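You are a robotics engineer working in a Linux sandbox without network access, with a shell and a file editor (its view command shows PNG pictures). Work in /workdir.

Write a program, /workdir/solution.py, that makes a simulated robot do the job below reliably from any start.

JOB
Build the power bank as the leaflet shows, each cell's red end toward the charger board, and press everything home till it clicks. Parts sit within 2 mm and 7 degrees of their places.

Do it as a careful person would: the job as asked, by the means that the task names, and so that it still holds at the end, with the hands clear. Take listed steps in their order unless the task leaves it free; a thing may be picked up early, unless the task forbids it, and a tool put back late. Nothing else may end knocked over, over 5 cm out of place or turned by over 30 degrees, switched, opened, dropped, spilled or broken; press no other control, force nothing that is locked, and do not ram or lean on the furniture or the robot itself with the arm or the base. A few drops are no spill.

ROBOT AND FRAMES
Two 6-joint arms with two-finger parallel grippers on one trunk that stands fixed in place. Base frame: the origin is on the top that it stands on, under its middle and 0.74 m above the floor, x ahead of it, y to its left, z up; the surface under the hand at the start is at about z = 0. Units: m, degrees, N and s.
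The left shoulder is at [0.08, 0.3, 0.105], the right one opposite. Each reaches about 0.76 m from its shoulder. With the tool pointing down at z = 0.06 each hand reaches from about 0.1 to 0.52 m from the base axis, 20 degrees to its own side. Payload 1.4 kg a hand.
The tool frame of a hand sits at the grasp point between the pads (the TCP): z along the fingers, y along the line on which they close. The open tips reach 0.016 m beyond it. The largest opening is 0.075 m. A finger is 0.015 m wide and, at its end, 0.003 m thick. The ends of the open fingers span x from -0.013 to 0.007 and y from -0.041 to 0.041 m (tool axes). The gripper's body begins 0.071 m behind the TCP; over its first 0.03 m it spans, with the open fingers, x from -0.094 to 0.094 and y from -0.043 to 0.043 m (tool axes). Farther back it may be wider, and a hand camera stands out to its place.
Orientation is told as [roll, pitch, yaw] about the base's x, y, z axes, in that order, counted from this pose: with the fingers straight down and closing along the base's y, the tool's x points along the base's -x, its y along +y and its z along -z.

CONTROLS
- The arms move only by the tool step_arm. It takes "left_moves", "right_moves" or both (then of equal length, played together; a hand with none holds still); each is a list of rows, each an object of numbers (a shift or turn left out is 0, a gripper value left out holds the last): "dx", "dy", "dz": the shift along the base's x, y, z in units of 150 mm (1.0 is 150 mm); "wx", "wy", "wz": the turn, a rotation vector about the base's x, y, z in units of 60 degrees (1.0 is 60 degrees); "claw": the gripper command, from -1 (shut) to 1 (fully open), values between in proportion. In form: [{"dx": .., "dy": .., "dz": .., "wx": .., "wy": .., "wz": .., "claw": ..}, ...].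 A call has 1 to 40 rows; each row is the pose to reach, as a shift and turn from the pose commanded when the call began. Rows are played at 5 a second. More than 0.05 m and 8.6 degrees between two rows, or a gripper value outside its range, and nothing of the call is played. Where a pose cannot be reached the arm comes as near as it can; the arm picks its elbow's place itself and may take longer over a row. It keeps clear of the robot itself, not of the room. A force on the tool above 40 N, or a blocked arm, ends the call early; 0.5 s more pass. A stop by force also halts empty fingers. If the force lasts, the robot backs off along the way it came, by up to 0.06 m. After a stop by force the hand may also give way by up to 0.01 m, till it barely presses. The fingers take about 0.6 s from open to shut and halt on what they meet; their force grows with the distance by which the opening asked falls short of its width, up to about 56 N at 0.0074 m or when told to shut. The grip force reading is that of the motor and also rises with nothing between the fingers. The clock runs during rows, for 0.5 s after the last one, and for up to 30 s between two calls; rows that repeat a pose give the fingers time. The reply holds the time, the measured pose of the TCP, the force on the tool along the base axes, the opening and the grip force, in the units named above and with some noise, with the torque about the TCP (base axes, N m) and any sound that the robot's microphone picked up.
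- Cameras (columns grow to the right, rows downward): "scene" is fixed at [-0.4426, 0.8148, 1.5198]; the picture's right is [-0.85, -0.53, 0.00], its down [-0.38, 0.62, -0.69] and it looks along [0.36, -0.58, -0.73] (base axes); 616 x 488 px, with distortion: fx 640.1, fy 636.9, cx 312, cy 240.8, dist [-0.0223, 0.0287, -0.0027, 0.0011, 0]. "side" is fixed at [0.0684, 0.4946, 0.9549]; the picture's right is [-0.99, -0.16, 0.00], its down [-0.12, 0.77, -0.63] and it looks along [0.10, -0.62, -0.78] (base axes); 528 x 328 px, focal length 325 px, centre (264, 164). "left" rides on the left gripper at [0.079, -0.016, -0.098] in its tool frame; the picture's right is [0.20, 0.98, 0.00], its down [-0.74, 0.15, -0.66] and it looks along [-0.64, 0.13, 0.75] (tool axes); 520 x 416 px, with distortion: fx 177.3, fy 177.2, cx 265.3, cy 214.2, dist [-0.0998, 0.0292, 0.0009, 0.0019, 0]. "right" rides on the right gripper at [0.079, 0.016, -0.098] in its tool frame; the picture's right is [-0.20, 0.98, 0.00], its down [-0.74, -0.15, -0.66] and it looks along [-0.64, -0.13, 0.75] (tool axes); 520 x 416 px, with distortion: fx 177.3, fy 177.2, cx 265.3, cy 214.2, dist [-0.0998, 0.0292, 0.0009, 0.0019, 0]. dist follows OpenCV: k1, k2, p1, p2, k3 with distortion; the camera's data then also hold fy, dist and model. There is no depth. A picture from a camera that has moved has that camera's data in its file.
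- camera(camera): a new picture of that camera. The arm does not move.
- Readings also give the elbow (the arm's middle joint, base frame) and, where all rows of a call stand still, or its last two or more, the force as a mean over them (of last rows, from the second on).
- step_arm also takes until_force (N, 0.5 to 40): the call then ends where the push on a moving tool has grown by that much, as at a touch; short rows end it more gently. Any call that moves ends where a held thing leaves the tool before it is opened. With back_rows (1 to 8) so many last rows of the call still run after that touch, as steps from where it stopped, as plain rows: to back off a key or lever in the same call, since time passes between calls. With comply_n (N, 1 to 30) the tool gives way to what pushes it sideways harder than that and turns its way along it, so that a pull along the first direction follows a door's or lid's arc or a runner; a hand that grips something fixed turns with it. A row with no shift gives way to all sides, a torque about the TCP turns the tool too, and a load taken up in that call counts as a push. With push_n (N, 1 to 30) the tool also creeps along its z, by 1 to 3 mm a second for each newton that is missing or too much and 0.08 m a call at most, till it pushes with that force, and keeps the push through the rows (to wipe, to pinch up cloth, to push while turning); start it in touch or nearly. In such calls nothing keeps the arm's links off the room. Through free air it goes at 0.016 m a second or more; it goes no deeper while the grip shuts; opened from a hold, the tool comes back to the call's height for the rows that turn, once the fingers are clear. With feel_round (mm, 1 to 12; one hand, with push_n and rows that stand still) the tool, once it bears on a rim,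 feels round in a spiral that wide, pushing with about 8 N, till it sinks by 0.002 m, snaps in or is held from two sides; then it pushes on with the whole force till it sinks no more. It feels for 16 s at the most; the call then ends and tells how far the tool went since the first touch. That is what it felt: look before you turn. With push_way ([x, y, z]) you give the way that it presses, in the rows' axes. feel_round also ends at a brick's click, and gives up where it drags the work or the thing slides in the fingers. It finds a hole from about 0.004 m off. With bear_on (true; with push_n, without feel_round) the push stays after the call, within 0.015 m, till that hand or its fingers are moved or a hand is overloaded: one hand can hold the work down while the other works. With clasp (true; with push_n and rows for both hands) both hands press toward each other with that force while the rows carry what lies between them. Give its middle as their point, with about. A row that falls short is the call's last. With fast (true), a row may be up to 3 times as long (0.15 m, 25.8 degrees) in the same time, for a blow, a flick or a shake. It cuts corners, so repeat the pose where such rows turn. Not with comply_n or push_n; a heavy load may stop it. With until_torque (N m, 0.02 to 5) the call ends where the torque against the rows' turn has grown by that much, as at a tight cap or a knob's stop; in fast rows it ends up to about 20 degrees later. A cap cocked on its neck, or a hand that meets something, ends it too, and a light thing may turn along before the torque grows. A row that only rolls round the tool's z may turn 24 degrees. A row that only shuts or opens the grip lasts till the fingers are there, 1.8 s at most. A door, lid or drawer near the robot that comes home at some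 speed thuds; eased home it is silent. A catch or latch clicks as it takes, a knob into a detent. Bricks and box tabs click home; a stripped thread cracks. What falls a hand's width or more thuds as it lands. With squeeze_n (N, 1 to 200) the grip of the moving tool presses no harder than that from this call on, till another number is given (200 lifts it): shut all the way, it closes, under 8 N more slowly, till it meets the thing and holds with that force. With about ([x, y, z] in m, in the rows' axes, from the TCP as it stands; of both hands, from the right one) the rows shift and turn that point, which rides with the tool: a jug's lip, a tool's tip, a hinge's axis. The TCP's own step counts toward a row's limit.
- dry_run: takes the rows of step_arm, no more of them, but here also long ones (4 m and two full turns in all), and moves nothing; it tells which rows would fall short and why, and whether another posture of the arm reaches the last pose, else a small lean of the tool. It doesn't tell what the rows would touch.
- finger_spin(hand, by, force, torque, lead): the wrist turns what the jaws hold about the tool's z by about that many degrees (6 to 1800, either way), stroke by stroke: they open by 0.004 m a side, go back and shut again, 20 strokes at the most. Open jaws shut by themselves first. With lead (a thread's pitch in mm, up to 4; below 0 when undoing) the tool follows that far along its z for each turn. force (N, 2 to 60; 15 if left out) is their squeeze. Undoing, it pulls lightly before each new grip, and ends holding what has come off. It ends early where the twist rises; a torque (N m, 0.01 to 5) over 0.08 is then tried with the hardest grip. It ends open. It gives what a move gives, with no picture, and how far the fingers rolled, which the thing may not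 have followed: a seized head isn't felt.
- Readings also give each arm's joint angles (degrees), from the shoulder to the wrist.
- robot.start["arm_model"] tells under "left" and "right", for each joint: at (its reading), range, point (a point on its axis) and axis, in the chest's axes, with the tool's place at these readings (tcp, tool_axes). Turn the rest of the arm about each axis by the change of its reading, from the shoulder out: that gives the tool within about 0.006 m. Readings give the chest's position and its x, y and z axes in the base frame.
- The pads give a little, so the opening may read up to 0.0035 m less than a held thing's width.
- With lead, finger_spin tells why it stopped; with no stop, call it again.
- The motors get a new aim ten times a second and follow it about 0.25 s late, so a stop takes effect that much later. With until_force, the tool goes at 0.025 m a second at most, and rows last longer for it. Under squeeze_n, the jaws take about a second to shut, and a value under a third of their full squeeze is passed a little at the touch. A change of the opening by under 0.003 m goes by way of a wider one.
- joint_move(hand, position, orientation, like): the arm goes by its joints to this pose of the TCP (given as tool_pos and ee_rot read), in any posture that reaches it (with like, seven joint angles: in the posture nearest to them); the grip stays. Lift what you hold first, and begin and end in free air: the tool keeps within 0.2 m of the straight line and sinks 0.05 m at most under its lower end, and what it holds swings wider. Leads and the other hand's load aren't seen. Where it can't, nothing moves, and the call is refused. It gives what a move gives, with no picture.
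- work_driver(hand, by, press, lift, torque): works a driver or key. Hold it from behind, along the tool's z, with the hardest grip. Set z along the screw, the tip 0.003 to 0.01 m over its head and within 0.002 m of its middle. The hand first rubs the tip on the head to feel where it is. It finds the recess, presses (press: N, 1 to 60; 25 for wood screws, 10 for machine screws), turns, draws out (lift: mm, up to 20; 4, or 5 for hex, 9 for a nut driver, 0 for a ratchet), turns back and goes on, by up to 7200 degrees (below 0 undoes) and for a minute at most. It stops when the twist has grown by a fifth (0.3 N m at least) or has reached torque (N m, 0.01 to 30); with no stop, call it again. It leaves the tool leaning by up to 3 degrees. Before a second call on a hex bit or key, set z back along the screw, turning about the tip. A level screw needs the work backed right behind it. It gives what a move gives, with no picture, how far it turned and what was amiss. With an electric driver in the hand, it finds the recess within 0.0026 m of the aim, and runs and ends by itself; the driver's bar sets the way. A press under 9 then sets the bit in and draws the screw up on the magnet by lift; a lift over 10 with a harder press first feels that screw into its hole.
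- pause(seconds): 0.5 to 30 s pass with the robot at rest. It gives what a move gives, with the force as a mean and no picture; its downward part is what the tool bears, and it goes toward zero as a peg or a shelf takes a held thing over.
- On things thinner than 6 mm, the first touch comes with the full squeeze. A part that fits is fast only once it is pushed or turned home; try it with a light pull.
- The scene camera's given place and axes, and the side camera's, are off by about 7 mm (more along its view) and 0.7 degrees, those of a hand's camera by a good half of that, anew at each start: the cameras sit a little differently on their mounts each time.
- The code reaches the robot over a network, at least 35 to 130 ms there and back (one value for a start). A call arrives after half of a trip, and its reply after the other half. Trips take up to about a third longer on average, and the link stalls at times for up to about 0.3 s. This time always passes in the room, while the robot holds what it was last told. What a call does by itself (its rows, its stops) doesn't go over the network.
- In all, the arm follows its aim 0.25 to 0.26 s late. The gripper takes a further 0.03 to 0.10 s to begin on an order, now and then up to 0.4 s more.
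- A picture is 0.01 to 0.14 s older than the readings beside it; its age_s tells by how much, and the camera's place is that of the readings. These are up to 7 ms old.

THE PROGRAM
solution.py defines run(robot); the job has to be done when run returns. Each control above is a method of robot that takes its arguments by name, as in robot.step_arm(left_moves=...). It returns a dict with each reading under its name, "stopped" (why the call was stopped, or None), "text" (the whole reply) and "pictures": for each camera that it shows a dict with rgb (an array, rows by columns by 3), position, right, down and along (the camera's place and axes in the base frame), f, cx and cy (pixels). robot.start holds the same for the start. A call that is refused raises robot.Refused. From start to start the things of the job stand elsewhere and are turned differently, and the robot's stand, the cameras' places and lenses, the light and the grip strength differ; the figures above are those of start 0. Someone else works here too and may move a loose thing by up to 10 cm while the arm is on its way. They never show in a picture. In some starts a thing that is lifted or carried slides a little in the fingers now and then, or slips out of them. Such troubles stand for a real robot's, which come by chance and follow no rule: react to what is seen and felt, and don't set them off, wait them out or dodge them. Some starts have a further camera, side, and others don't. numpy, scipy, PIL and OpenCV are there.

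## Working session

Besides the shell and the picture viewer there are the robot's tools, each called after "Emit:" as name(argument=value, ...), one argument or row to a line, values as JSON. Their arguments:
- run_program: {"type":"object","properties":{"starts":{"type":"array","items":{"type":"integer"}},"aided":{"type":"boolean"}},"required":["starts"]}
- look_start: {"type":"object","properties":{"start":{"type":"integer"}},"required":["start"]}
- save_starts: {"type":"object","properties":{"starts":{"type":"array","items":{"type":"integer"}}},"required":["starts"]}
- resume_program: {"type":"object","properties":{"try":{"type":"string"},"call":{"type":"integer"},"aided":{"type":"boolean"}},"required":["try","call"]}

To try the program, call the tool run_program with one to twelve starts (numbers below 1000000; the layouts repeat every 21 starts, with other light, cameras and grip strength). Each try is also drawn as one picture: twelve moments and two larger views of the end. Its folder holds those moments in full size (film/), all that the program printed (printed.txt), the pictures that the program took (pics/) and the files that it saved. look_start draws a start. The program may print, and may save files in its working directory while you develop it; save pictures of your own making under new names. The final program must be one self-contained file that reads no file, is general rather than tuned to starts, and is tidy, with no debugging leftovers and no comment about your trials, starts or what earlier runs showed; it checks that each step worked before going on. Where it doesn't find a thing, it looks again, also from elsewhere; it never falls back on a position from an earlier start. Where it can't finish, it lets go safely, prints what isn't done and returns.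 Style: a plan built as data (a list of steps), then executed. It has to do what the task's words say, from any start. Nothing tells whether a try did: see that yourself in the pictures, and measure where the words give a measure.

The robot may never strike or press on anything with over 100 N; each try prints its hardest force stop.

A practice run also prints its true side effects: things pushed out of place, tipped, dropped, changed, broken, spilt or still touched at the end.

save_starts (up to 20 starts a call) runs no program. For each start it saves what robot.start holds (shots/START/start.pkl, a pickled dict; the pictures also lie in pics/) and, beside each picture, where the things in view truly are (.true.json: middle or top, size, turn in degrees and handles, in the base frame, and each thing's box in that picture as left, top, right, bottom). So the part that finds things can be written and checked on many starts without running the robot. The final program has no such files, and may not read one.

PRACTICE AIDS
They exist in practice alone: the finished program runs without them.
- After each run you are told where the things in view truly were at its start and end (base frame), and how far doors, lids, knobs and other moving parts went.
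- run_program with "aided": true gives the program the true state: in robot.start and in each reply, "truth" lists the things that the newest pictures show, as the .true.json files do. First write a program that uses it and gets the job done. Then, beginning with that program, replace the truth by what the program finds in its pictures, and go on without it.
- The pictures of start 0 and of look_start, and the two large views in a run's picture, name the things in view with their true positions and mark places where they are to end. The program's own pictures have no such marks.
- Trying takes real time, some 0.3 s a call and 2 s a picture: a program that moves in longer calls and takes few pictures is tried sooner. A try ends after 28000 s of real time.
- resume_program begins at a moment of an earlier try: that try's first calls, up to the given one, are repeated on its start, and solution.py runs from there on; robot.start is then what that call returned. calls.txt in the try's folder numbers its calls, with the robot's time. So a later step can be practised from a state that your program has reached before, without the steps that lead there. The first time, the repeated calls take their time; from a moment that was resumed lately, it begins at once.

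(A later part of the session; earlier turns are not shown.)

```bash
cd /workdir; cat src/f_room.py src/g_grips.py
```

```text
# ---------------------------------------------------------------- the room

# Balls that cover the hand but for its fingers, and the wider ones that the robot keeps clear of itself.
HAND_BALLS = np.array([(77, 16, -100, 23), (-45, 0, -110, 48), (-17, 36, -80, 26), (-17, -36, -80, 26),
                       (-15, 45, -55, 20), (-15, -45, -55, 20), (-45, 42, -65, 20), (-45, -42, -65, 20)], float)
GUARD_BALLS = np.array([(84, 20, -134, 46), (-22, 29, -76, 71), (-20, -37, -77, 64), (2, 41, -22, 40),
                        (3, -40, -19, 39), (-63, 0, -203, 78)], float)
LEAFLET_LEAN = np.radians(22)
CRUISE = 42


def load_of(opening, kind=None, hold=None):
    """The corners of the fingers, and of the part that they hold, in the hand's frame."""
    fingers = [finger_points(side, opening)[:2].reshape(-1, 3) for side in (-1, 1)]
    return np.vstack(fingers + ([carry(inverse(hold), SHAPES[kind].corners)] if kind else []))


def distance_to_segment(points, a, b):
    share = np.clip((points - a) @ (b - a) / ((b - a) @ (b - a)), 0, 1)
    return length(points - a - share[:, None] * (b - a))


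class Room:
    """What the arm keeps clear of. Until the wall and the leaflets are seen, it assumes them close by."""

    def __init__(self, arm):
        self.chain, self.told = arm.chain, arm.told
        self.wall = frame((300, -630, 0), (0, 0, -90))
        self.stand = frame((470, -300, 0))
        self.leaflets = np.arange(-500, 700, 10.0)

    def measure(self, views):
        """Finds the lines where the table meets the wall and the leaflets; their x points off the table."""
        self.wall = self.border(views, -90, range(270, 520, 4), np.arange(20, 420, 8.0)) @ frame((10, 0, 0))
        self.stand = self.border(views, 0, range(380, 560, 4), np.arange(-280, 100, 8.0))
        along = np.arange(-500, 700, 10.0)
        behind = carry(self.stand, [(x, y, 0) for y in along for x in range(10, 80, 10)])
        bare = (consensus(views, View.shows_table, behind).reshape(len(along), -1) > 0.6).any(1)
        self.leaflets = along[ndimage.binary_opening(~ndimage.binary_opening(bare, np.ones(3)), np.ones(9))]

    def border(self, views, way, distances, along):
        best, distances = [], np.array(distances)
        for turn in np.arange(-8, 8.1, 1):
            line_frame = frame(self.chain.foot, (0, 0, way + turn))
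            points = carry(line_frame, [(x, y, 0) for x in distances for y in along])
            green = consensus(views, View.greenness, points).reshape(len(distances), -1)
            steps = np.nan_to_num(green[:-4] + green[1:-3] - green[3:-1] - green[4:]).clip(-0.2, 0.2).mean(1) / 2
            best.append((steps.max(), line_frame @ frame((distances[steps.argmax() + 2], 0, 0))))
        contrast, pose = max(best, key=first)
        if contrast < 0.01:
            raise Trouble("the table's border was not seen")
        return pose

    def gaps(self, points):
        """How far each point is from the wall, the leaflets and the mast."""
        x, y, z = carry(inverse(self.stand), points).T
        before = z * np.sin(LEAFLET_LEAN) - x * np.cos(LEAFLET_LEAN)
        beside = np.abs(y[:, None] - np.r_[self.leaflets, 1e4]).min(1) - 10
        return np.min([-carry(inverse(self.wall), points)[:, 0], np.maximum(before, beside), length(points[:, :2]) - 62], 0)

    def own_gap(self, joints):
        """The room that is left, as the robot reckons it, between the hand and the arm's foot or its upper link."""
        hand, points, _ = self.told.links(joints)
        balls = carry(hand, GUARD_BALLS[:, :3])
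        foot = length(np.maximum(np.abs(balls - self.told.foot) - (7, 76, 50), 0))
        return (np.minimum(foot, distance_to_segment(balls, *points[1:3]) - 15) - GUARD_BALLS[:, 3]).min()

    def gap(self, joints, load):
        """The least room that the arm has, and its load: the corners of the fingers and of what they hold."""
        hand, points, _ = self.chain.links(joints)
        balls, sizes, load = carry(hand, HAND_BALLS[:, :3]), HAND_BALLS[:, 3], carry(hand, load)
        return np.r_[self.gaps(points[2:]) - (45, 48, 55, 45), self.gaps(balls) - sizes, self.gaps(load), balls[:, 2] - sizes + 5,
                     distance_to_segment(load, self.chain.foot, self.chain.foot + 70 * UP) - 38, self.own_gap(joints) + 12].min()

    def strain(self, pose, load):
        """How awkward a pose of the hand is; inf if the arm cannot take it."""
        joints = self.chain.solve(pose)
        if joints is None:
            return np.inf
        slack, gap = self.chain.slack(joints), self.gap(joints, load)
        if slack < 2.5 or gap < 8:
            return np.inf
        return abs(joints[5]) / 60 + np.exp((10 - slack) / 5) + np.exp((25 - gap) / 10)

    def leg(self, a, b):
        """Joint angles from a to b, along which the fingertips' height changes evenly."""
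        ends = self.chain.pose(a), self.chain.pose(b)
        count = int(max(np.abs(b - a).max() / 7, length(ends[1][:3, 3] - ends[0][:3, 3]) / 35)) + 2
        path = []
        for share in np.sin(np.linspace(0, np.pi / 2, count + 1)[1:]) * 0.4 + np.linspace(0, 0.6, count + 1)[1:]:
            joints = a + share * (b - a)
            pose = self.chain.pose(joints)
            lack = ends[0][2, 3] + share * (ends[1][2, 3] - ends[0][2, 3]) - pose[2, 3]
            level = self.chain.solve(raised(pose, lack), joints)
            path.append(level if level is not None and (lack > 0 or self.chain.slack(level) > 2) else joints)
        return path

    def routes(self, start, goal, load):
        """The ways between two sets of joint angles, direct or by poses nearer to the middle: the clear ones, then the tight."""
        def hub(joints, most):
            swing = np.clip(joints[0], -most, most)
            pose = frame(self.chain.foot + 240 * direction(swing) + (0, 0, 70), (0, 0, swing - joints[5])) @ DOWN
            return self.chain.solve(pose, np.r_[swing, 10, 100, 60, 90, joints[5]])

        least, tight = min(self.gap(start, load) - 3, self.gap(goal, load) - 3, 15), []
        out, back = hub(start, 30), hub(goal, 30)
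        for stops in ([], [out], [back], [out, back], [hub(start, 55), hub(goal, 55)]):
            stops = [start, *stops, goal]
            path = [joints for a, b in zip(stops, stops[1:]) for joints in self.leg(a, b)]
            if (gap := min(self.gap(joints, load) for joints in path)) > least:
                yield path
            elif gap > 4:
                tight.append((-gap, path))
        yield from (path for _, path in sorted(tight, key=first))


def consensus(views, reading, points):
    """For each point, the mean of what the views read there, the nearer ones counting more."""
    read = np.array([reading(view, points) for view in views])
    weights = np.array([length(points - view.camera[:3, 3]) ** -4 for view in views]) * np.isfinite(read)
    return np.nansum(read * weights, 0) / np.where(weights.any(0), weights.sum(0), np.nan)


# ---------------------------------------------------------------- grips

@dataclass
class Grip:
    """A way to hold a part: between which point's sides, turned how, how wide, and how far the tips
    reach beyond that point. One that does not fit serves only to move the part; one with a tumble, a roll
    and a pitch, is for a part that has fallen over. To let go, the fingers open by the slack."""
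    point: tuple
    yaw: float
    width: float
    depth: float
    fits: bool = True
    cost: float = 0.0
    slack: float = 4.0
    tumble: tuple = ()

    def hold(self, pitch=0, roll=0, skew=0):
        """The hand's pose in the part's frame."""
        over, round_ = self.tumble or (0, 0)
        return (frame(self.point, (0, 0, self.yaw + skew)) @ frame(turn=(over, 0, 0)) @ DOWN @
                frame(turn=(0, round_ + pitch, 0)) @ frame(turn=(roll, 0, 0)) @ frame((0, 0, self.depth)))

    def shifts(self):
        """Where the fingers lack room, they hold the part less deeply, or by a corner of their pads."""
        corners = [(x, 0, z) for x, z in ((4, -1.5), (-4, -1.5), (5.5, -2.7), (-5.5, -2.7)) if self.tumble]
        return np.array([(0, 0, -less) for less in (0, 1.3, 2.6) if self.depth - less > -0.7] + corners)


def both_ways(point, yaw, *rest, **options):
    return [Grip(point, yaw + turn, *rest, **options) for turn in (0, 180)]


def all_round(point, yaw, width, rolls=(0,)):
    return [Grip(point, yaw, width, 2, False, 4, tumble=(roll, pitch)) for roll in rolls for pitch in range(0, 360, 12)]


def strip_grips(*places):
    return ([Grip((0, y, 15), 90, 3, 0.5) for y in places] + all_round((0, 0, 14), 0, 62) +
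            [grip for y in (0, 20) for grip in all_round((0, y, 8.5), 0, 17, (90,))])


GRIPS = {
    'board': both_ways((-3, 0, 6.5), 0, 54.6, 0.8, slack=2.4) + both_ways((0, 0, 0.8), 90, 23.2, 0, False, 6),
    'cap': [Grip((0, 0, 11), 0, 8, 3, slack=3)] + all_round((0, 0, 8), 0, 8) + [Grip((0, 0, 7.5), 0, 15, 2, False, 6, tumble=(90, 0))],
    'display': [Grip((0, y, 12), 90, 14, 3, cost=abs(y) / 4, slack=2.6) for y in (-3, 0, 3)] + [Grip((0, 0, 11), 0, 18, 3, False)] +
               all_round((0, 0, 7.6), 90, 14) + all_round((0, 0, 7.6), 0, 18) + all_round((0, 0, 7.6), 0, 15.2, (-90, 90)),
    'red strip': strip_grips(12, -12), 'yellow strip': strip_grips(0), 'black strip': strip_grips(0),
    'cell': both_ways((0, 0, 0), 0, 18, 2.5) + both_ways((0, 0, 0), 90, 65, 3, False) +
            [grip for x in (-16, 16) for grip in both_ways((x, 0, 0), 0, 18, 2.5, cost=3)] +
            [grip for x in (-24, 24) for grip in both_ways((x, 0, 0), 0, 18, 1, False, 5)],
    'strap': [Grip((0, 0, 5), 90, 14, 2), Grip((0, 0, 5), 0, 68, 2, cost=1)] + [Grip((0, y, 5), 90, 14, 2, False, 5) for y in (-22, 22)],
    'lid': both_ways((0, 0, 4), 0, 68, 2) + [grip for x in (-35, 35) for grip in both_ways((x, 0, 4), 0, 68, 2, False, 5)],
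    'shell': [grip for x in either_way((0, 20, 40)) for grip in both_ways((x, 0, 16), 0, 68, 2, cost=abs(x) / 15)],
}

# The turns about its middle that leave a part as it is.
TWINS = {'cap': [(0, 0, yaw) for yaw in range(15, 360, 15)], 'display': [(0, 0, 180)], 'strap': [(0, 0, 180)],
         **dict.fromkeys(STRIPS, 180 * np.eye(3))}

# How far the hand may pitch, roll and skew from a grip. The pads square the part up as they close.
LEANS = {
    'lid': ((0,), (0,), (0,)), 'shell': ((0, 12), (0,), (0,)), 'board': ((0, 12), (0,), (0,)), 'strap': ((0, 12, 24), (0, 10), (0,)),
    'cell': ((0, 12, 24, 35), (0, 12, 24), (0, 28)), 'cap': ((0, 12, 24, 35), (0, 10), (0,)),
    'display': ((0, 12, 24, 33), (0, 10, 20), (0, 22)), **dict.fromkeys(STRIPS, ((0, 12, 24), (0,), (0,))),
}

# The ways to set a part down, the best first: its lie, how far it may then lean, and how many more turns it needs.
ON_SIDE = [(FALLEN, 30, 1), (inverse(FALLEN), 30, 1)]
STANDS = {
    'cap': [(UPRIGHT, 15, 0)] + ON_SIDE, **dict.fromkeys(STRIPS, [(UPRIGHT, 3, 0)] + ON_SIDE),
    'display': [(UPRIGHT, 15, 0)] + ON_SIDE + [(frame(turn=(x, 0, 0)), 20, rank) for x, rank in ((90, 1), (-90, 1), (180, 2))],
}
EASY_TILT, MOST_TILT = 40, 45.5


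def tilt(hand):
    return angle_between(hand[:3, 2], -UP)


def rest_for(kind, hold):
    """How best to set down a part that is held so, and how many more turns it then needs."""
    for lie, sway, rank in STANDS.get(kind, [(UPRIGHT, 15, 0)]):
        hand = lie @ hold
        if tilt(hand) < MOST_TILT + sway:
            return frame(turn=np.clip(tilt(hand) - EASY_TILT, 0, sway) * unit(np.cross(hand[:3, 2], -UP))) @ lie, rank
    return UPRIGHT, 9


def twins(kind, pose):
    return [pose] + [pose @ SHAPES[kind].spun(turn) for turn in TWINS.get(kind, ())]


def finger_room(hand, openings, others, floor=-100):
    """The least distance of the fingers, and of the rest of the hand, from the other shapes and the floor."""
    skin = [SKIN[s] + (0, s * opening / 2, 0) for s in (-1, 1) for opening in openings]
    points = carry(hand, np.vstack(skin + [HAND_BALLS[:, :3]]))
    sizes = np.r_[np.zeros(len(points) - len(HAND_BALLS)), HAND_BALLS[:, 3]]
    gaps = [(shape.distance(carry(inverse(pose), points)) - sizes).min() for shape, pose in others
            if (length(points - carry(pose, shape.middle)) - sizes).min() < shape.radius + 3]
    return min(gaps + [points[:, 2].min() - floor])


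def drawn_back(hand, load, height):
    """The hand drawn back along its fingers until none of its load is under that height."""
    lack = max(0, height - carry(hand, load)[:, 2].min())
    return hand @ frame((0, 0, lack / hand[2, 2]))


@dataclass
class Pick:
    """A grip on a part: the hand's pose in the part's frame, its opening, the most that the shut fingers
    may read, and the hold once the part is lifted."""
    grip: Grip
    reach: np.ndarray
    opening: float
    widest: float
    hold: np.ndarray


def picks(room, kind, pose, others):
    """The picks that the arm can make, each after its cost, the easiest first."""
    def rate(cost, grip, lean, twin):
        reach, width = twin @ grip.hold(*lean), grip.width + abs(lean[2]) / 4
        if tilt(pose @ reach) > EASY_TILT + 3:
            return []
        for shift, spare in itertools.product(grip.shifts(), (6, 4, 2.2)):
            hand, opening = pose @ reach @ frame(shift), min(width + 2 * spare, 75)
            if finger_room(hand, (opening, grip.width), others, floor) > 0.6:
                load = load_of(opening)
                cost += room.strain(hand, load) + (6 - spare) / 2 + min(1.5 * length(shift), 4)
                pick = Pick(grip, reach @ frame(shift), opening, grip.width + 2 + abs(lean[1]) / 6, grip.hold(lean[0]) @ frame(shift))
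                return [(cost, pick)] if cost < np.inf and room.strain(drawn_back(hand, load, CRUISE + 8), load) < np.inf else []
        return []

    floor, turns = min(underside(kind, pose), 5) - 0.6, twins(kind, UPRIGHT)
    ways = [(grip.cost + sum((np.abs(lean) / (12, 8, 7)) ** 1.5), grip, lean)
            for lean in itertools.product(*map(either_way, LEANS[kind])) for grip in GRIPS[kind] if not (grip.tumble and any(lean))]
    return cheapest_first(((*way, twin) for way in sorted(ways, key=first) for twin in turns), rate)


def drop_height(hand, grip, others):
    """How far above this pose the fingers must stay so that they have room to let go."""
    for height in np.arange(0, 22, 0.5):
        if finger_room(raised(hand, height), (grip.width, grip.width + grip.slack - 0.4), others) > 0.4:
            return height
    return np.inf


def landings(room, kind, hold, grip, stages, others):
    """The turns with which the part, held so, can pass the stages and be let go: each after its cost, the best first."""
    load = load_of(grip.width, kind, hold)
    options = [(room.strain(stages[-1] @ turn @ hold, load), turn) for turn in twins(kind, UPRIGHT)
               if grip.fits and turn[2, 2] > 0]
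    options = [(strain + drop_height(stages[-1] @ turn @ hold, grip, others) / 2, turn)
               for strain, turn in sorted(options, key=first)[:6]
               if strain < np.inf and room.strain(drawn_back(stages[0] @ turn @ hold, load, CRUISE), load) < np.inf]
    return sorted((option for option in options if option[0] < np.inf), key=first)
```

```bash
cd /workdir; cat src/h_bench.py
```

```text
# ---------------------------------------------------------------- the bench

# Places to look from: bearing and distance from the arm's foot, the hand's yaw and its pitch.
FIRST_LOOKS = [(45, 200, 0, 0), (20, 200, 0, 0), (-5, 200, 0, 0), (-30, 200, 0, 0)]
FURTHER_LOOKS = [(-55, 200, 0, 0), (-80, 190, 20, 0), (-55, 350, 0, -12), (-35, 400, 0, -15), (-5, 370, 0, -12),
                 (25, 390, 0, -15), (50, 330, 0, -10), (65, 200, 0, 0), (30, 170, 0, 22), (-35, 170, 0, 22)]

# The hand's yaw, pitch and roll, and its distance, for the looks at the shell that calibrate the arm.
TOUR = [(0, 0, 0, 60), (45, -20, 0, 70), (95, 0, 0, 60), (55, 15, 0, 80), (10, 0, 20, 70), (0, 22, 0, 70),
        (-10, 0, -20, 70), (-55, 15, 0, 80), (-95, 0, 0, 60), (-45, -20, 0, 70), (0, -25, 0, 80)]

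ROUGH = spread(20, 20, 10, 4, 4, 8)
ARM_SLACK = spread(0.6, 0.6, 0.6, 0.3, 0.3, 0.3)
RESTING = spread(4, 4, 1, 0.6, 0.6, 4)
SEATED = spread(1, 1, 1.5, 2, 2, 2)
GRIPPED = spread(0.7, 0.6, 0.8, 0.7, 0.7, 0.9)
STEADY = spread(0.2, 0.6, 0.25, 0.7, 0.4, 0.9)
SLID = spread(0.8, 0.6, 4, 0.7, 1, 0.9)
SWUNG = spread(0, 0, 0, 0, 8, 0)
TABLE = np.stack(np.meshgrid(np.arange(-60, 540, 5.0), np.arange(-740, 100, 5.0), [0], indexing='ij'), -1)[:, :, 0]


def camera_pose(picture):
    return from_axes(1000 * np.array(picture['position']), picture['right'], picture['down'], picture['along'])


@dataclass(eq=False)
class Part:
    kind: str
    pose: np.ndarray
    worth: float = 0.0
    strayed: bool = False
    spurned: bool = False
    tried: list = field(default_factory=list)

    @property
    def body(self):
        return SHAPES[self.kind], self.pose

    @property
    def middle(self):
        return carry(self.pose, SHAPES[self.kind].middle)

    def overlaps(self, other):
        if other.kind == self.kind and length((other.middle - self.middle)[:2]) < 16:
            return True
        return any(SHAPES[a.kind].distance(carry(inverse(a.pose), b.middle)) < 3 for a, b in ((self, other), (other, self)))


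@dataclass
class Posture:
    """A way in which a part may lie, flat or askew, with the sights that have borne it out."""
    kind: str
    pose: np.ndarray
    askew: bool
    sights: list = field(default_factory=list)

    @property
    def weight(self):
        return (1 - 0.1 * self.askew) * sum(merit(fit) for _, fit in self.sights)

    @property
    def fit(self):
        return functools.reduce(blended, [view.loosened(fit, ARM_SLACK) for view, fit in self.sights])

    def follow(self, views, others):
        leans = [(8, 0, 0), (-8, 0, 0), (0, 8, 0), (0, -8, 0)] * self.askew
        for view in views:
            poses = [turned(self.pose, turn) for turn in [(0, 0, yaw) for yaw in (-6, -3, 0, 3, 6)] + leans]
            span = 8 if self.sights and not self.askew else 12
            if fit := best_fit(view, self.kind, poses, span, ASKEW if self.askew else None, others):
                self.sights.append((view, fit))
                self.pose = self.fit.pose
        return self


def postures(kind, pose, strayed):
    """The ways in which a part that is roughly known may lie."""
    ways = [Posture(kind, pose, True)] * strayed
    return ways + [Posture(kind, laid_flat(pose), False)] * int(not strayed or length(offset(laid_flat(pose), pose)) < 15)


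class Bench:
    """Moves the hand about, and keeps what its camera has shown of the things on the table."""

    def __init__(self, robot, todo):
        self.robot, self.arm, self.todo = robot, Arm(robot), todo
        self.room = Room(self.arm)
        picture = robot.start['pictures']['right']
        self.lens, self.gains = Lens(picture), np.ones(3, np.float32)
        self.mount = self.given = inverse(self.arm.reading @ TIP) @ camera_pose(picture)
        self.shell = None
        self.loose = []
        self.seated = []
        self.held = self.grip = None
        self.votes = np.zeros((2, *TABLE.shape[:2]))

    @property
    def bare(self):
        """Which spots of the table are bare, by the views' votes against and for."""
        return self.votes[1] > 0.5 * self.votes[0]

    def assembly(self):
        """The shell and what is seated in it; the seated parts' poses are kept in the shell's frame."""
        return [(SHAPES['shell'], self.shell)] + [(SHAPES[p.kind], self.shell @ p.pose) for p in self.seated]

    def others(self, but=None):
        bodies = [part.body for part in self.loose if part is not but and part.worth > 0.2]
        return bodies if but and but.kind == 'shell' else bodies + self.assembly()

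    def load(self, opening=None):
        """The corners of the fingers and of the held part, whose pose is kept in the hand's frame."""
        opening = max(self.arm.opening, opening or 0)
        return load_of(opening, self.held.kind, inverse(self.held.pose)) if self.held else load_of(opening)

    def in_hand(self, view):
        return [(SHAPES[self.held.kind], view.hand @ self.held.pose)] if self.held else []

    def way(self, pose, opening=None):
        """Joint angles that lead to the pose over the top of everything on the table."""
        chain, start, load = self.arm.chain, self.arm.goal, self.load(opening)
        up = chain.solve(drawn_back(chain.pose(start), load, CRUISE), start)
        over, goal = chain.solve(drawn_back(pose, load, CRUISE)), chain.solve(pose)
        if over is None or goal is None:
            raise Unreachable('a pose is out of reach')
        up = start if up is None else up
        rise, sink = (self.room.leg(a, b) if np.abs(a - b).max() > 0.3 else [] for a, b in ((start, up), (over, goal)))
        for route in self.room.routes(up, over, load):
            if self.arm.allows(rise + route + sink, opening):
                return rise + route + sink
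        raise Unreachable('there is no clear way')

    def can_reach(self, *poses, opening=None):
        try:
            return all(self.way(pose, opening) is not None for pose in poses)
        except Unreachable:
            return False

    def travel(self, pose, opening=None):
        self.arm.play(self.way(pose, opening), opening)

    def look(self):
        reply = self.robot.camera(camera='right')
        self.arm.listen(reply)
        picture = reply['pictures']['right']
        joints = self.arm.told.solve(camera_pose(picture) @ inverse(self.given), self.arm.joints)
        return View(picture['rgb'] * self.gains, self.lens, joints, self.arm.chain.pose(joints), self.mount, self.arm.opening)

    def looks_from(self, poses, openings=(None,)):
        """The views from those of the poses that the arm can take."""
        for pose, opening in zip(poses, itertools.cycle(openings)):
            if self.room.strain(pose, self.load(opening)) < np.inf:
                with contextlib.suppress(Unreachable):
                    self.travel(pose, opening)
                    yield self.look()

    def outlooks(self, places):
        return [frame(self.arm.chain.foot + distance * direction(bearing) + (0, 0, 110), (0, 0, bearing + yaw)) @
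                frame(turn=(0, pitch, 0)) @ DOWN for bearing, distance, yaw, pitch in places]

    def tour(self):
        bearing = heading(self.shell[:3, 3] - self.arm.chain.foot)
        poses = [frame(self.shell[:3, 3] + (0, 0, 24), (0, 0, bearing + yaw)) @ frame(turn=(roll, pitch, 0)) @ DOWN @
                 frame((ahead, 0, -distance)) for ahead in (-30, -85, 25) for yaw, pitch, roll, distance in TOUR]
        return [drawn_back(pose, load_of(75), CRUISE + 25) for pose in poses]

    def get_bearings(self):
        """Finds the camera's true place on the hand, the arm's errors, the room and the parts."""
        views = list(self.looks_from(self.outlooks(FIRST_LOOKS), (75, 15)))
        grey = np.mean([view.rgb[375:410, 260:330].mean((0, 1)) for view in views], 0)
        self.gains = self.gains * (grey.mean() / grey)
        for view in views:
            view.rgb *= grey.mean() / grey
        self.fit_mount(views)
        further = self.looks_from(self.outlooks(FURTHER_LOOKS))
        while not self.calibrate(views):
            views.append(next(further, None))
            if views[-1] is None:
                raise Trouble('the shell is nowhere to be seen')
        for _ in range(4):
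            tour = list(itertools.islice(self.looks_from(self.tour(), (75, 15)), len(TOUR)))
            self.fit_mount(views + tour)
            agreeing = self.calibrate(tour + views)
            views = tour + views[:12]
            self.room.measure(views)
            if agreeing >= 10:
                break
            views = list(self.looks_from(self.outlooks(FIRST_LOOKS), (75, 15)))
            self.calibrate(views)
        else:
            raise Trouble('the views of the shell do not agree')
        further = list(self.looks_from(self.outlooks(FURTHER_LOOKS), (15,)))
        self.room.measure(views + further)
        for view in views + further:
            self.notice(view, 600 * (view in views[-4:] + further))

    def fit_mount(self, views):
        self.mount = find_mount(views, self.given)
        for view in views:
            view.mount = self.mount

    def calibrate(self, views):
        """Fits the arm's errors and the shell's pose to the views; tells how many of them agree."""
        sights = [(view, fit) for view in views
                  for fit in sightings(view, 'shell', lambda spot: spot[0] < 450 and spot[1] < 0, ROUGH, 6)
                  if fit.support > 0.75 and fit.seen > 0.5]
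        if not sights:
            return 0
        self.shell, misfits = self.arm.chain.calibrate(sights)
        for view in views:
            view.hand = self.arm.chain.pose(view.joints)
        return (misfits < 4).sum() if np.mean(misfits < 4) > 0.7 else 1

    def in_shell(self, spot):
        return (np.abs(carry(inverse(self.shell), spot)[:2]) < (89, 34)).all()

    def on_table(self, view, spot):
        """Whether a part of the kit can lie where the view shows this spot: not on a leaflet, nor among the other kit."""
        return (spot[0] > 0 and length(spot - self.arm.chain.foot) < 620 and carry(inverse(self.room.wall), spot)[0] > -750 and
                self.room.gaps(np.linspace(view.camera[:3, 3], spot, 40)).min() > 0)

    def notice(self, view, within=600, strayed=None):
        """Takes note of the bare table and the loose parts near the hand; the strayed kind may also be in the shell."""
        def wanted(spot):
            near = length((spot - view.hand[:3, 3])[:2]) < within
            return near and self.on_table(view, spot) and (kind == strayed or not self.in_shell(spot))

        shown = view.shows_table(TABLE.reshape(-1, 3)).reshape(TABLE.shape[:2])
        self.votes += np.array([shown == 0, shown == 1]) * length(TABLE - view.camera[:3, 3]) ** -4
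        for kind in dict.fromkeys(step.kind for step in self.todo):
            for fit in sightings(view, kind, wanted, strayed=kind == strayed, others=self.others() * (kind == strayed)):
                part = Part(kind, fit.pose, merit(fit) ** 4 * 200 / length(fit.pose[:3, 3] - view.camera[:3, 3]), kind == strayed)
                if not self.is_seated(part):
                    self.note(part)

    def is_seated(self, part):
        return any(length(Part(old.kind, self.shell @ old.pose).middle - part.middle) < 12 for old in self.seated if old.kind == part.kind)

    def note(self, part):
        """Adds the part to the loose ones, unless one that was seen better lies in its place."""
        rivals = [old for old in self.loose if old.overlaps(part)]
        if all(part.worth > old.worth * (0.7 if old.kind == part.kind else 1) for old in rivals):
            self.loose = [old for old in self.loose if old not in rivals] + [part]

    def find(self, kind):
        """A loose part of that kind: one that has strayed, else the likeliest. Looks round if none is known."""
        views = self.looks_from(self.outlooks(FIRST_LOOKS + FURTHER_LOOKS), (15,))
        while not (known := [part for part in self.loose if part.kind == kind and not part.spurned]):
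            view = next(views, None)
            if view is None:
                self.loose = [part for part in self.loose if part.kind != kind]
                raise Missing(f'no {kind} is to be seen within reach')
            self.notice(view, strayed=kind)
        return max(known, key=lambda part: (part.strayed, part.worth))

    def vantages(self, part, eyes):
        """Poses of the hand from which the camera shows the part whole, and otherwise than from these eyes."""
        load, now, options = load_of(75), self.arm.pose, []
        bearing = heading(part.middle - self.arm.chain.foot)
        for yaw, pitch, x, y in itertools.product(range(-90, 91, 30), (0, -20, 20), (-30, 15, 55, 95), (-105, -50, 16, 80, 135)):
            pose = frame(part.middle, (0, 0, bearing + yaw)) @ frame(turn=(0, pitch, 0)) @ DOWN @ frame((-x, -y, -30))
            pose = drawn_back(pose, load, CRUISE + 8)
            ray = part.middle - carry(pose, self.mount[:3, 3])
            apart = min((angle_between(part.middle - eye, ray) for eye in eyes), default=90)
            edgewise = max(0, 0.57 - abs(unit(ray) @ part.pose[:3, 0])) * ('strip' in part.kind)
            options.append((max(0, 40 - apart) / 4 + length(ray) / 25 + 25 * edgewise + abs(pitch) / 20 +
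                            abs(wrapped(heading(pose[:3, 0]) - heading(now[:3, 0]))) / 60, pose))

        def rated(cost, pose):
            view, corners = View(None, self.lens, None, pose, self.mount, 75), carry(part.pose, SHAPES[part.kind].corners)
            if view.in_sight(corners).mean() < 0.6:
                return np.inf, pose
            return cost + 12 * (1 - view.in_sight(corners, self.assembly()).mean()) + self.room.strain(pose, load), pose

        options = itertools.starmap(rated, sorted(options, key=first))
        return [pose for _, pose in sorted(itertools.islice(filter(lambda o: o[0] < np.inf, options), 16), key=first)]

    def watch(self, part):
        """Looks at a loose part from two sides, or four if it has strayed; returns the views, and its likely postures."""
        def near(spot):
            return length((spot - part.middle)[:2]) < (50 if part.strayed else 15)

        views, ways, shown = [], postures(part.kind, part.pose, part.strayed), 0
        while shown < 2 + 2 * part.strayed and len(views) < (5 if shown else 3):
            eyes = [view.camera[:3, 3] for view in views]
            if not (view := next(self.looks_from(self.vantages(part, eyes), (75,)), None)):
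                break
            views.append(view)
            if self.in_shell(part.middle):
                self.sight_shell(view)
            for way in ways:
                way.follow([view], self.assembly())
            if len(lies(part.kind, part.strayed)) > 1:
                ways += [way.follow(views[::-1], self.assembly())
                         for fit in sightings(view, part.kind, near, strayed=part.strayed, others=self.others(part))
                         for way in postures(part.kind, fit.pose, part.strayed)]
            likeliest = max(ways, key=lambda way: way.weight)
            if shown := len(likeliest.sights):
                part.pose, part.worth = likeliest.pose, 9
        return views, sorted((way for way in ways if way.sights), key=lambda way: -way.weight)[:6]

    def locate(self, part):
        """Finds just how a loose part lies; returns its fit, or forgets the part if it is not there."""
        views, ways = self.watch(part)
        score, fit = max((self.fused(way, views) for way in ways), key=first, default=(0, None))
        if fit and not part.strayed and score < 0.3:
            part.strayed = True
            return self.locate(part)
        if score < 0.3 + 0.3 * part.strayed or self.is_seated(Part(part.kind, fit.pose)):
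            self.loose.remove(part)
            for view in views:
                self.notice(view, strayed=part.kind if part.strayed else None)
            return None
        if part.strayed or abs(fit.pose[2, 2]) < 0.5:
            fit.pose = right_way_round(part.kind, fit.pose, views, self.assembly())
        part.pose = fit.pose
        self.notice(views[-1], 150)
        return fit

    def fused(self, way, views):
        """How well all the views bear a posture out, and the fit that its sights give together."""
        if way.askew and (again := Posture(way.kind, way.pose, True).follow(views, self.assembly())).sights:
            way = again
        fit = way.fit
        if not way.askew and not self.in_shell(fit.pose[:3, 3]):
            fit = on_its_level(way.kind, fit, np.mean([table_round(view, way.kind, seen.pose) for view, seen in way.sights]))
        checks = [view.fit(LOOKS[way.kind], fit.pose, ARM_SLACK, self.assembly(), reach=2) for view in views]
        return (1 - 0.15 * way.askew) * sum(check.support ** 3 * check.seen ** 0.3 for check in checks), fit

    def sight_shell(self, view):
        """Updates the shell's pose from the view; tells whether it shows the shell."""
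        others = self.assembly()[1:] + self.in_hand(view)
        level = levelled(self.shell, self.shell[2, 3])
        fit = view.fit(SHAPES['shell'], level, RESTING, others, self.shell)
        for turns, span in (((-3, 0, 3), 8), (range(-12, 13, 3), 25)):
            if fit.support < 0.88:
                found = best_fit(view, 'shell', [level @ frame(turn=(0, 0, turn)) for turn in turns], span, RESTING, others)
                fit = max(filter(None, (fit, found)), key=merit)
        shown = fit.seen > 0.17 and fit.support > (0.68 if length(offset(fit.pose, self.shell)) < 3 else 0.8)
        if shown:
            self.shell = fit.pose
        return shown

    def find_shell(self):
        """Looks for the shell round where it was, and then all over the table."""
        hint, = HINTS['shell']
        for view in self.looks_from(self.tour()[::5] + self.outlooks(FIRST_LOOKS + FURTHER_LOOKS)):
            old = self.shell
            guesses = [frame((*middle[:2], 0), (0, 0, angle + 180 * (abs(wrapped(angle - heading(old[:3, 0]))) > 90)))
                       for middle, long, short, angle in view.patches(hint.colour, hint.anchor[2])
                       if hint.long[0] < long < hint.long[1] and hint.short[0] < short < hint.short[1]]
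            for self.shell in [old] + guesses:
                if self.sight_shell(view):
                    return
            self.shell = old
        raise Missing('the shell is nowhere to be seen')

    def sight_held(self, view, doubt, others=()):
        """Updates the held part's pose in the hand from the view; tells whether it shows the part.

        The pads keep the part square between them: it can only have slid along them or, if it is long, swung.
        """
        held, shape = self.held, SHAPES[self.held.kind]
        pose = view.hand @ held.pose
        axes = np.kron(np.eye(2), view.hand[:3, :3])
        axes[:3, 3:] = np.radians(np.cross(axes[3:, 3:].T, pose[:3, 3] - view.hand[:3, 3])).T
        fit = view.fit(shape, pose, axes @ doubt @ axes.T, others)
        moved = abs(offset(inverse(view.hand) @ fit.pose, held.pose)[2]) > 1.3
        margin = 0.3 if 'strip' in held.kind else -0.01 if moved else 0.12
        if fit.support + margin < 0.97 or margin < 0:
            long = np.ptp(carry(held.pose, shape.corners)[:, 0]) > 40
            starts = [raised(view.hand @ frame(turn=(0, swing, 0)) @ held.pose, -drop)
                      for swing in (range(-24, 25, 6) if long else (0,)) for drop in range(-4, 11, 2)]
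            wide = axes @ (SLID + long * SWUNG) @ axes.T
            slipped = max((view.fit(shape, pose, wide, others, start, 3)
                           for start in view.search(shape, starts, 0.5, others)), key=merit, default=fit)
            if slipped.support > fit.support + margin and slipped.seen > 0.24:
                fit = slipped
        if fit.support > 0.45:
            held.pose = nudged(held.pose, offset(inverse(view.hand) @ fit.pose, held.pose) * (1, 0, 1, 0, 1, 0))
        return fit.support > 0.45
```

```bash
cd /workdir; cat src/i_work.py
```

```text
# ---------------------------------------------------------------- the work

SQUEEZE = 15
RESTAGING = 16


@dataclass
class Step:
    """A part to put in.

    place: its seat in the shell's frame.
    stages: the poses, counted from the seat, through which it goes in; the first is clear of everything.
    presses: the points of it to press on, each with these forces (N) in turn.
    clicks: whether it clicks when it is home.
    peeps: how far aside to hold it for a look at the shell.
    """
    name: str
    kind: str
    place: tuple
    stages: list
    presses: list
    forces: tuple
    clicks: bool = True
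    peeps: tuple = (0,)


class Builder(Bench):
    """Fetches the parts, puts them in and presses them home."""

    def __init__(self, robot, todo):
        super().__init__(robot, todo)
        self.placed, self.taken_from = False, None
        self.fumbles = self.clicks = 0

    def seat(self, step):
        return self.shell @ frame(step.place)

    def landings(self, step, hold, grip):
        return landings(self.room, step.kind, hold, grip, [self.seat(step) @ stage for stage in step.stages], self.assembly())

    def turn_for(self, step, hold, grip):
        """The turn with which a part that is held so can go to its seat, or None."""
        for _, turn in self.landings(step, hold, grip)[:3]:
            if self.can_reach(*(self.seat(step) @ step.stages[k] @ turn @ hold for k in (0, -1))):
                return turn
        return None

    def has_headroom(self, hand):
        """Whether the hand's body is over bare table wherever it comes as low as the holders."""
        balls = carry(hand, HAND_BALLS[:, :3])
        return all(self.bare[length((TABLE - ball)[..., :2]) < 22].all() for ball in balls[balls[:, 2] - HAND_BALLS[:, 3] < 18])

    def options(self, part, step):
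        """Picks of the part, the easiest first: the cost, the pick, and how often the part has to be laid down on its way."""
        def rate(cost, pick):
            key = pick.hold.tobytes()
            if key not in costs:
                costs[key] = min((cost for cost, _ in self.landings(step, pick.hold, pick.grip)), default=np.inf)
            stops = 0 if costs[key] < np.inf else 1 + rest_for(part.kind, pick.hold)[1]
            cost += 3 * sum(np.allclose(pick.reach, reach) for reach in part.tried) + (RESTAGING * stops or costs[key])
            return [(cost, pick, stops)] if stops < 4 and self.has_headroom(part.pose @ pick.reach) else []

        costs = {}
        return cheapest_first(picks(self.room, part.kind, part.pose, self.others(part)), rate)

    def lies_on_seat(self, part, step, height=3):
        error = min((offset(twin, self.seat(step)) for twin in twins(step.kind, part.pose)), key=length)
        return part.kind == step.kind and length(error[:2]) < 1.8 and error[2] < height and length(error[3:]) < 9

    def check_fallen_in(self, part):
        """A part that has fallen onto its own seat is left there, and so is one that has clicked into a later seat."""
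        for step in self.todo if self.arm.clicks > self.clicks else self.todo[:1]:
            if part.strayed and self.fumbles < 3 and self.lies_on_seat(part, step):
                self.todo.sort(key=lambda other: other is not step)
                self.loose.remove(part)
                self.placed = True
                raise Trouble(f'the {part.kind} has fallen onto a seat')

    def choose(self, step):
        """Finds a part for the step and looks at it closely; returns that part, its fit, and how to pick it."""
        for _ in range(8):
            part = self.find(step.kind)
            if fit := self.locate(part):
                self.check_fallen_in(part)
                for _, pick, stops in itertools.islice(self.options(part, step), 100):
                    if (self.can_reach(part.pose @ pick.reach, opening=pick.opening) and
                            (stops or self.turn_for(step, pick.hold, pick.grip) is not None)):
                        part.tried.append(pick.reach)
                        return part, fit, pick
                part.spurned = True
        raise Missing(f'no {step.kind} was found that can be reached')

    def is_handy(self, shell, limit):
        """Whether the arm's strain stays under the limit at all the seats still to fill, with the shell lying so."""
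        return all(any(self.room.strain(seat @ grip.hold(), load_of(grip.width, step.kind, grip.hold())) < limit
                       for seat in twins(step.kind, shell @ frame(step.place))
                       for grip in GRIPS[step.kind] if grip.fits and not grip.cost) for step in self.todo)

    def choose_shell(self, step):
        """If the shell lies awkwardly and there is a better place for it: the shell, its fit, and how to pick it."""
        if not self.is_handy(self.shell, 2.6):
            self.find_shell()
            shell = Part('shell', self.shell)
            for _, pick in itertools.islice(picks(self.room, 'shell', self.shell, self.others(shell)), 12):
                if (self.can_reach(self.shell @ pick.reach, opening=75) and
                        self.resting_place(step, shell, pick.hold, pick.grip) is not None):
                    return shell, Fit(self.shell, ARM_SLACK), pick
        return None

    def close_in(self, part, far, pick):
        """Brings the open fingers to just over the part, and sights it from there."""
        def near():
            top = carry(part.pose, SHAPES[part.kind].corners)[:, 2].max()
            return drawn_back(part.pose @ pick.reach, load_of(pick.opening), top + 7)

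        self.travel(near() @ frame((0, 0, -12)), pick.opening)
        for _ in range(3):
            self.arm.settle(near(), within=1.2)
            view = self.look()
            doubt = far.doubt + ARM_SLACK * (1, 1, 0.1, 0, 0, 1)
            close = view.fit(LOOKS[part.kind], far.pose, doubt, self.others(part), reach=3)
            if close.seen > 0.3 and close.support < 0.3:
                raise Trouble(f'the {part.kind} has moved')
            if close.support > 0.68:
                part.pose = close.pose
            if length((inverse(view.hand) @ near())[:2, 3]) < 1.8:
                break

    def gripping(self, grip):
        return max(1.5, grip.width - 4.5) < self.arm.opening

    def pick_up(self, part, pick):
        arm, hand, roomy = self.arm, part.pose @ pick.reach, pick.opening > pick.grip.width + 7
        arm.glide(hand, pace=6, shake=0.6 * roomy)
        arm.make_up(hand, 1.6)
        if pick.grip.width < 6:
            arm.grip(pick.grip.width + 1.3, SQUEEZE)
        arm.grip(0, SQUEEZE)
        part.strayed, self.taken_from = True, hand
        if not self.gripping(pick.grip) or arm.opening > pick.widest:
            arm.grip(pick.opening)
            raise Trouble(f'the grip on the {part.kind} failed')
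        slip = (inverse(hand) @ arm.pose)[:3, 3] * (1, 0, 1)
        self.loose = [other for other in self.loose if other is not part]
        self.held, self.grip, self.fumbles = Part(part.kind, inverse(pick.hold @ frame(slip))), pick.grip, 0
        arm.glide(raised(hand, 12))

    def bare_poses(self, kind, rest):
        """Poses in which a thing would lie on bare table with room all round, the handiest first."""
        spots = TABLE[::3, ::3]
        shell = SHAPES['shell'].distance(carry(inverse(self.shell), TABLE))
        free = self.bare | (shell < 8) if kind == 'shell' else self.bare & (shell > 0)
        for part in self.loose:
            free &= SHAPES[part.kind].distance(carry(inverse(part.pose), TABLE + (0, 0, part.middle[2]))) > 2
        room = 5 * cv2.distanceTransform(np.pad(free, 1).astype(np.uint8), cv2.DIST_L2, 5)[1:-1, 1:-1]
        turns, costs = [frame(turn=(0, 0, yaw)) @ rest for yaw in range(0, 360, 15)], []
        for turn in turns:
            outline = cv2.convexHull(np.rint(carry(turn, SHAPES[kind].corners)[:, 1::-1] / 5).astype(np.int32) + 20)
            margin = cv2.erode(room, cv2.fillConvexPoly(np.zeros((41, 41), np.uint8), outline, 1))[::3, ::3]
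            out = spots - self.arm.chain.foot
            cost = np.abs(length(out) - 250) / 60 + np.abs(unit(out) @ turn[:3, 0]) / 2
            if kind == 'shell':
                cost += length(spots - self.shell[:3, 3]) / 60 + angle_between(turn[:3, 0], self.shell[:3, 0]) / 90
            costs.append(np.where((margin > 12) & (spots[..., 1] < -20), cost + np.maximum(25 - margin, 0) / 5, np.inf))
        for index in np.argsort(costs, axis=None)[:np.isfinite(costs).sum()]:
            k, i, j = np.unravel_index(index, np.shape(costs))
            yield frame(spots[i, j] + (0, 0, 0.7 - underside(kind, turns[k]))) @ turns[k]

    def resting_place(self, step, thing, hold, grip):
        """A pose on the bare table for a thing that is held so, if possible one that takes the work further; or None."""
        def within_reach(pose):
            hand = pose @ hold
            return (self.room.strain(hand, load) < limit and self.room.strain(drawn_back(hand, load, CRUISE), load) < limit and
                    finger_room(hand, (opening,), self.others(thing)) > 2 and self.has_headroom(hand))

        def helps(pose):
            if thing.kind == 'shell':
                return self.is_handy(pose, 1.8)
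            return next(self.options(Part(thing.kind, laid_flat(pose)), step), [np.inf])[-1] <= rank

        rest, rank = rest_for(thing.kind, hold)
        load, opening = load_of(grip.width, thing.kind, hold), min(grip.width + 10, 75)
        limit = 4 if tilt(rest @ hold) < 30 else 12
        poses, others = itertools.tee(filter(within_reach, itertools.islice(self.bare_poses(thing.kind, rest), 3000)))
        poses = itertools.chain(filter(helps, itertools.islice(poses, 1000 if thing.kind == 'shell' else 60)), others if self.held else ())
        return next((pose for pose in itertools.islice(poses, 12) if self.can_reach(pose @ hold, opening=opening)), None)

    def put_down(self, step):
        """Lays the held thing on the table."""
        kind = self.held.kind
        for _ in range(5):
            if (pose := self.resting_place(step, self.held, inverse(self.held.pose), self.grip)) is None:
                break
            self.travel(raised(pose @ inverse(self.held.pose), CRUISE))
            view = self.look()
            self.sight_held(view, GRIPPED)
            under = carry(pose, SHAPES[kind].corners) * (1, 1, 0)
            shown = view.shows_table(under[view.in_sight(under, self.in_hand(view))])
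            if not len(shown) or shown.mean() > 0.8:
                hand = pose @ inverse(self.held.pose)
                hand = raised(hand, max(0, 0.5 - finger_room(hand, (self.grip.width,), [], 0)))
                self.arm.glide(hand)
                self.arm.grip(self.grip.width + 10)
                self.leave(laid_flat(pose))
                return self.withdraw(hand)
            self.votes[0, length((TABLE - pose[:3, 3])[..., :2]) < 20] = 1
        raise Trouble(f'there is no room to lay the {kind} down')

    def leave(self, pose):
        """Takes note that the thing that was held now lies at about this pose."""
        if self.held.kind == 'shell':
            self.shell = levelled(pose)
        else:
            self.loose.append(Part(self.held.kind, pose, 20, strayed=True))
        self.held = None

    def withdraw(self, hand):
        self.arm.glide(drawn_back(hand, self.load(), 36))

    def fetch(self, step):
        """Gets a part into the hand so that it can go to its seat; returns its turn there."""
        for _ in range(5):
            if not self.held:
                part, far, pick = self.choose_shell(step) or self.choose(step)
                self.close_in(part, far, pick)
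                self.pick_up(part, pick)
            if self.held.kind == step.kind and (turn := self.turn_for(step, inverse(self.held.pose), self.grip)) is not None:
                return turn
            self.put_down(step)
        raise Trouble(f'the {step.kind} cannot be turned to suit its seat')

    def hand_at(self, step, stage, turn):
        """The hand's pose for a stage of the step, as low as the fingers have room to go."""
        hand = self.seat(step) @ stage @ turn @ inverse(self.held.pose)
        return raised(hand, min(22, drop_height(hand, self.grip, self.assembly())))

    def peep(self, step, turn, aside):
        """Carries the part over the shell, and sights both; returns the shell's pose."""
        for _ in range(3):
            hand = self.hand_at(step, frame((0, aside, 0)) @ step.stages[0], turn)
            self.travel(raised(hand, max(0, CRUISE - 2 - carry(hand, self.load())[:, 2].min())))
            view = self.look()
            if not self.sight_held(view, GRIPPED):
                raise Trouble(f'the {step.kind} is not where it was gripped')
            if self.sight_shell(view):
                return self.shell
            self.find_shell()
        raise Trouble('the shell is not seen from over the seat')

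    def align(self, step, turn):
        """Brings the held part to just over its seat."""
        poses = []
        for aside in step.peeps:
            with contextlib.suppress(Unreachable):
                poses.append(self.peep(step, turn, aside))
        if not poses or length(offset(poses[0], poses[-1])) > 5:
            raise Trouble('the shell has moved')
        self.shell = nudged(poses[0], offset(poses[-1], poses[0]) / 2)
        for _ in range(5):
            self.arm.settle(self.hand_at(step, step.stages[0], turn), within=0.5)
            view = self.look()
            if not self.sight_held(view, STEADY) or not (any(step.peeps) or self.sight_shell(view)):
                raise Trouble(f'the {step.kind} or the shell has moved')
            if length(offset(view.hand, self.hand_at(step, step.stages[0], turn))[:2]) < 0.6:
                break

    def lower(self, hand):
        """Moves the held part on in short stretches, shaking it in; tells whether it got there."""
        start = self.arm.chain.pose(self.arm.goal)
        way = offset(hand, start)
        for share in np.linspace(0, 1, int(length(way[:3]) / 8) + 2)[1:]:
            pose = nudged(start, share * way)
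            for shake in (0.6, 1):
                self.arm.glide(pose, pace=4, shake=shake)
                if self.arm.pose[2, 3] - pose[2, 3] < 3:
                    break
            else:
                return False
        return True

    def kept_in_grip(self):
        """Whether the held part has stayed put between the pads, as far as a picture tells."""
        before = self.held.pose
        self.sight_held(self.look(), STEADY, self.assembly())
        change = offset(self.held.pose, before)
        return length(change[:3]) < 2.5 and length(change[3:]) < 6

    def insert(self, step, turn):
        self.align(step, turn)
        hands = [self.hand_at(step, stage, turn) for stage in step.stages[1:]]
        if not (all(map(self.lower, hands)) and self.kept_in_grip()) and self.arm.clicks <= self.clicks:
            raise Trouble(f'the {step.kind} does not go in')
        self.held, self.placed = None, True
        self.arm.grip(self.grip.width + self.grip.slack)
        self.withdraw(hands[-1])

    def pressing_pose(self, step, point):
        """The shut hand on a point of the seated part; it keeps clear of the rest, and crosses a part that is thin."""
        def cost(hand):
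            thin = np.ptp(carry(inverse(hand) @ self.seat(step), SHAPES[step.kind].corners)[:, 1]) < 6
            return (self.room.strain(hand, load_of(0)) + length(offset(hand, now)[3:]) / 60 + tilt(hand) / 6 +
                    9 * thin + 9 * (finger_room(hand, (0,), self.assembly()) < 0.3))

        now = self.arm.pose
        return min((self.seat(step) @ Grip(point, yaw, 0, -2).hold(pitch)
                    for yaw in range(0, 360, 90) for pitch in either_way((0, 12, 24))), key=cost)

    def press(self, step, point):
        """Presses on a point of the part with the shut fingertips, harder each time, until it clicks.

        Tells whether the fingertips met the part at the height that it has on its seat.
        """
        arm, hand, load = self.arm, self.pressing_pose(step, point), load_of(0)
        near = drawn_back(hand, load, max(hand[2, 3] + 8, 26))
        if length(offset(near, arm.pose)[3:]) > 30:
            self.travel(drawn_back(hand, load, CRUISE), 0)
        arm.settle(near, 0, within=1)
        arm.glide(hand, pace=4)
        level = True
        for force in step.forces:
            if arm.clicks > self.clicks or not level:
                break
            arm.push(hand, force)
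            level = -4.5 < arm.pose[2, 3] - hand[2, 3] < 3.5
        arm.play([arm.solve(hand)])
        self.withdraw(hand)
        return level

    def seems_placed(self, step):
        """Whether a picture leaves it likely that the part lies on its seat."""
        view = self.look()
        self.sight_shell(view)
        fit = view.fit(LOOKS[step.kind], self.seat(step), SEATED, self.assembly())
        return fit.support > 0.3 or fit.seen < 0.3

    def fasten(self, step):
        """Presses the placed part home; tells whether it is there."""
        level = all(self.arm.clicks > self.clicks or self.seems_placed(step) and self.press(step, point) for point in step.presses)
        return self.arm.clicks > self.clicks or level and not step.clicks

    def examine(self, step):
        """Looks at a part that was not felt to go home; tells whether it is home all the same.

        Unless it lies well and is worth pressing again, it counts as loose.
        """
        if step.kind != 'lid':
            self.find_shell()
        part = Part(step.kind, self.seat(step), 20, strayed=True)
        self.loose.append(part)
        self.fumbles += 1
        self.placed = bool(self.locate(part)) and self.lies_on_seat(part, step) and (self.fumbles < 3 or not step.clicks)
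        if self.placed:
            self.loose.remove(part)
        return self.placed and not step.clicks

    def recover(self):
        """After a mishap: rises clear and finds the arm's aim again; notes a part that is lost, or needs a new grip."""
        arm, hand = self.arm, self.arm.pose
        with contextlib.suppress(Trouble):
            arm.grip(0 if self.held or arm.opening < 1.5 else arm.opening + 3)
        with contextlib.suppress(Trouble):
            arm.settle(drawn_back(hand, self.load(), CRUISE), within=1, tries=4)
        self.fumbles += 1
        if self.held and not self.gripping(self.grip):
            pose = laid_flat(hand @ self.held.pose)
            self.leave(raised(pose, 11 * self.in_shell(pose[:3, 3]) - underside(self.held.kind, pose)))
        elif self.held and self.fumbles > 2:
            self.grip = replace(self.grip, fits=False)

    def do_next(self):
        """Carries the next step out, trying again after each mishap; returns that step."""
        self.placed, self.clicks, patience = False, self.arm.clicks, 12
        while patience > 0:
            step, patience = self.todo[0], patience - 1
            try:
                if not self.placed:
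                    turn = self.fetch(step)
                    self.clicks = self.arm.clicks
                    self.insert(step, turn)
                if self.fasten(step) or self.examine(step):
                    self.seated.append(Part(step.kind, frame(step.place)))
                    return self.todo.pop(0)
            except Trouble as trouble:
                print(f'{step.name}: {trouble}')
                patience -= 3 * isinstance(trouble, Missing)
                self.recover()
        raise Trouble(f'the {step.name} could not be put in')

    def stand_clear(self):
        """Lays down what the hand still holds, if need be where it came from, and lifts the hand away."""
        if self.held:
            with contextlib.suppress(Trouble):
                self.put_down(self.todo[0])
        if self.held:
            with contextlib.suppress(Trouble):
                self.travel(raised(self.taken_from, 1))
                self.arm.grip(self.grip.width + 6)
                self.held = None
        with contextlib.suppress(Trouble):
            next(self.looks_from([raised(pose, 30) for pose in self.outlooks(FIRST_LOOKS)]), None)
```

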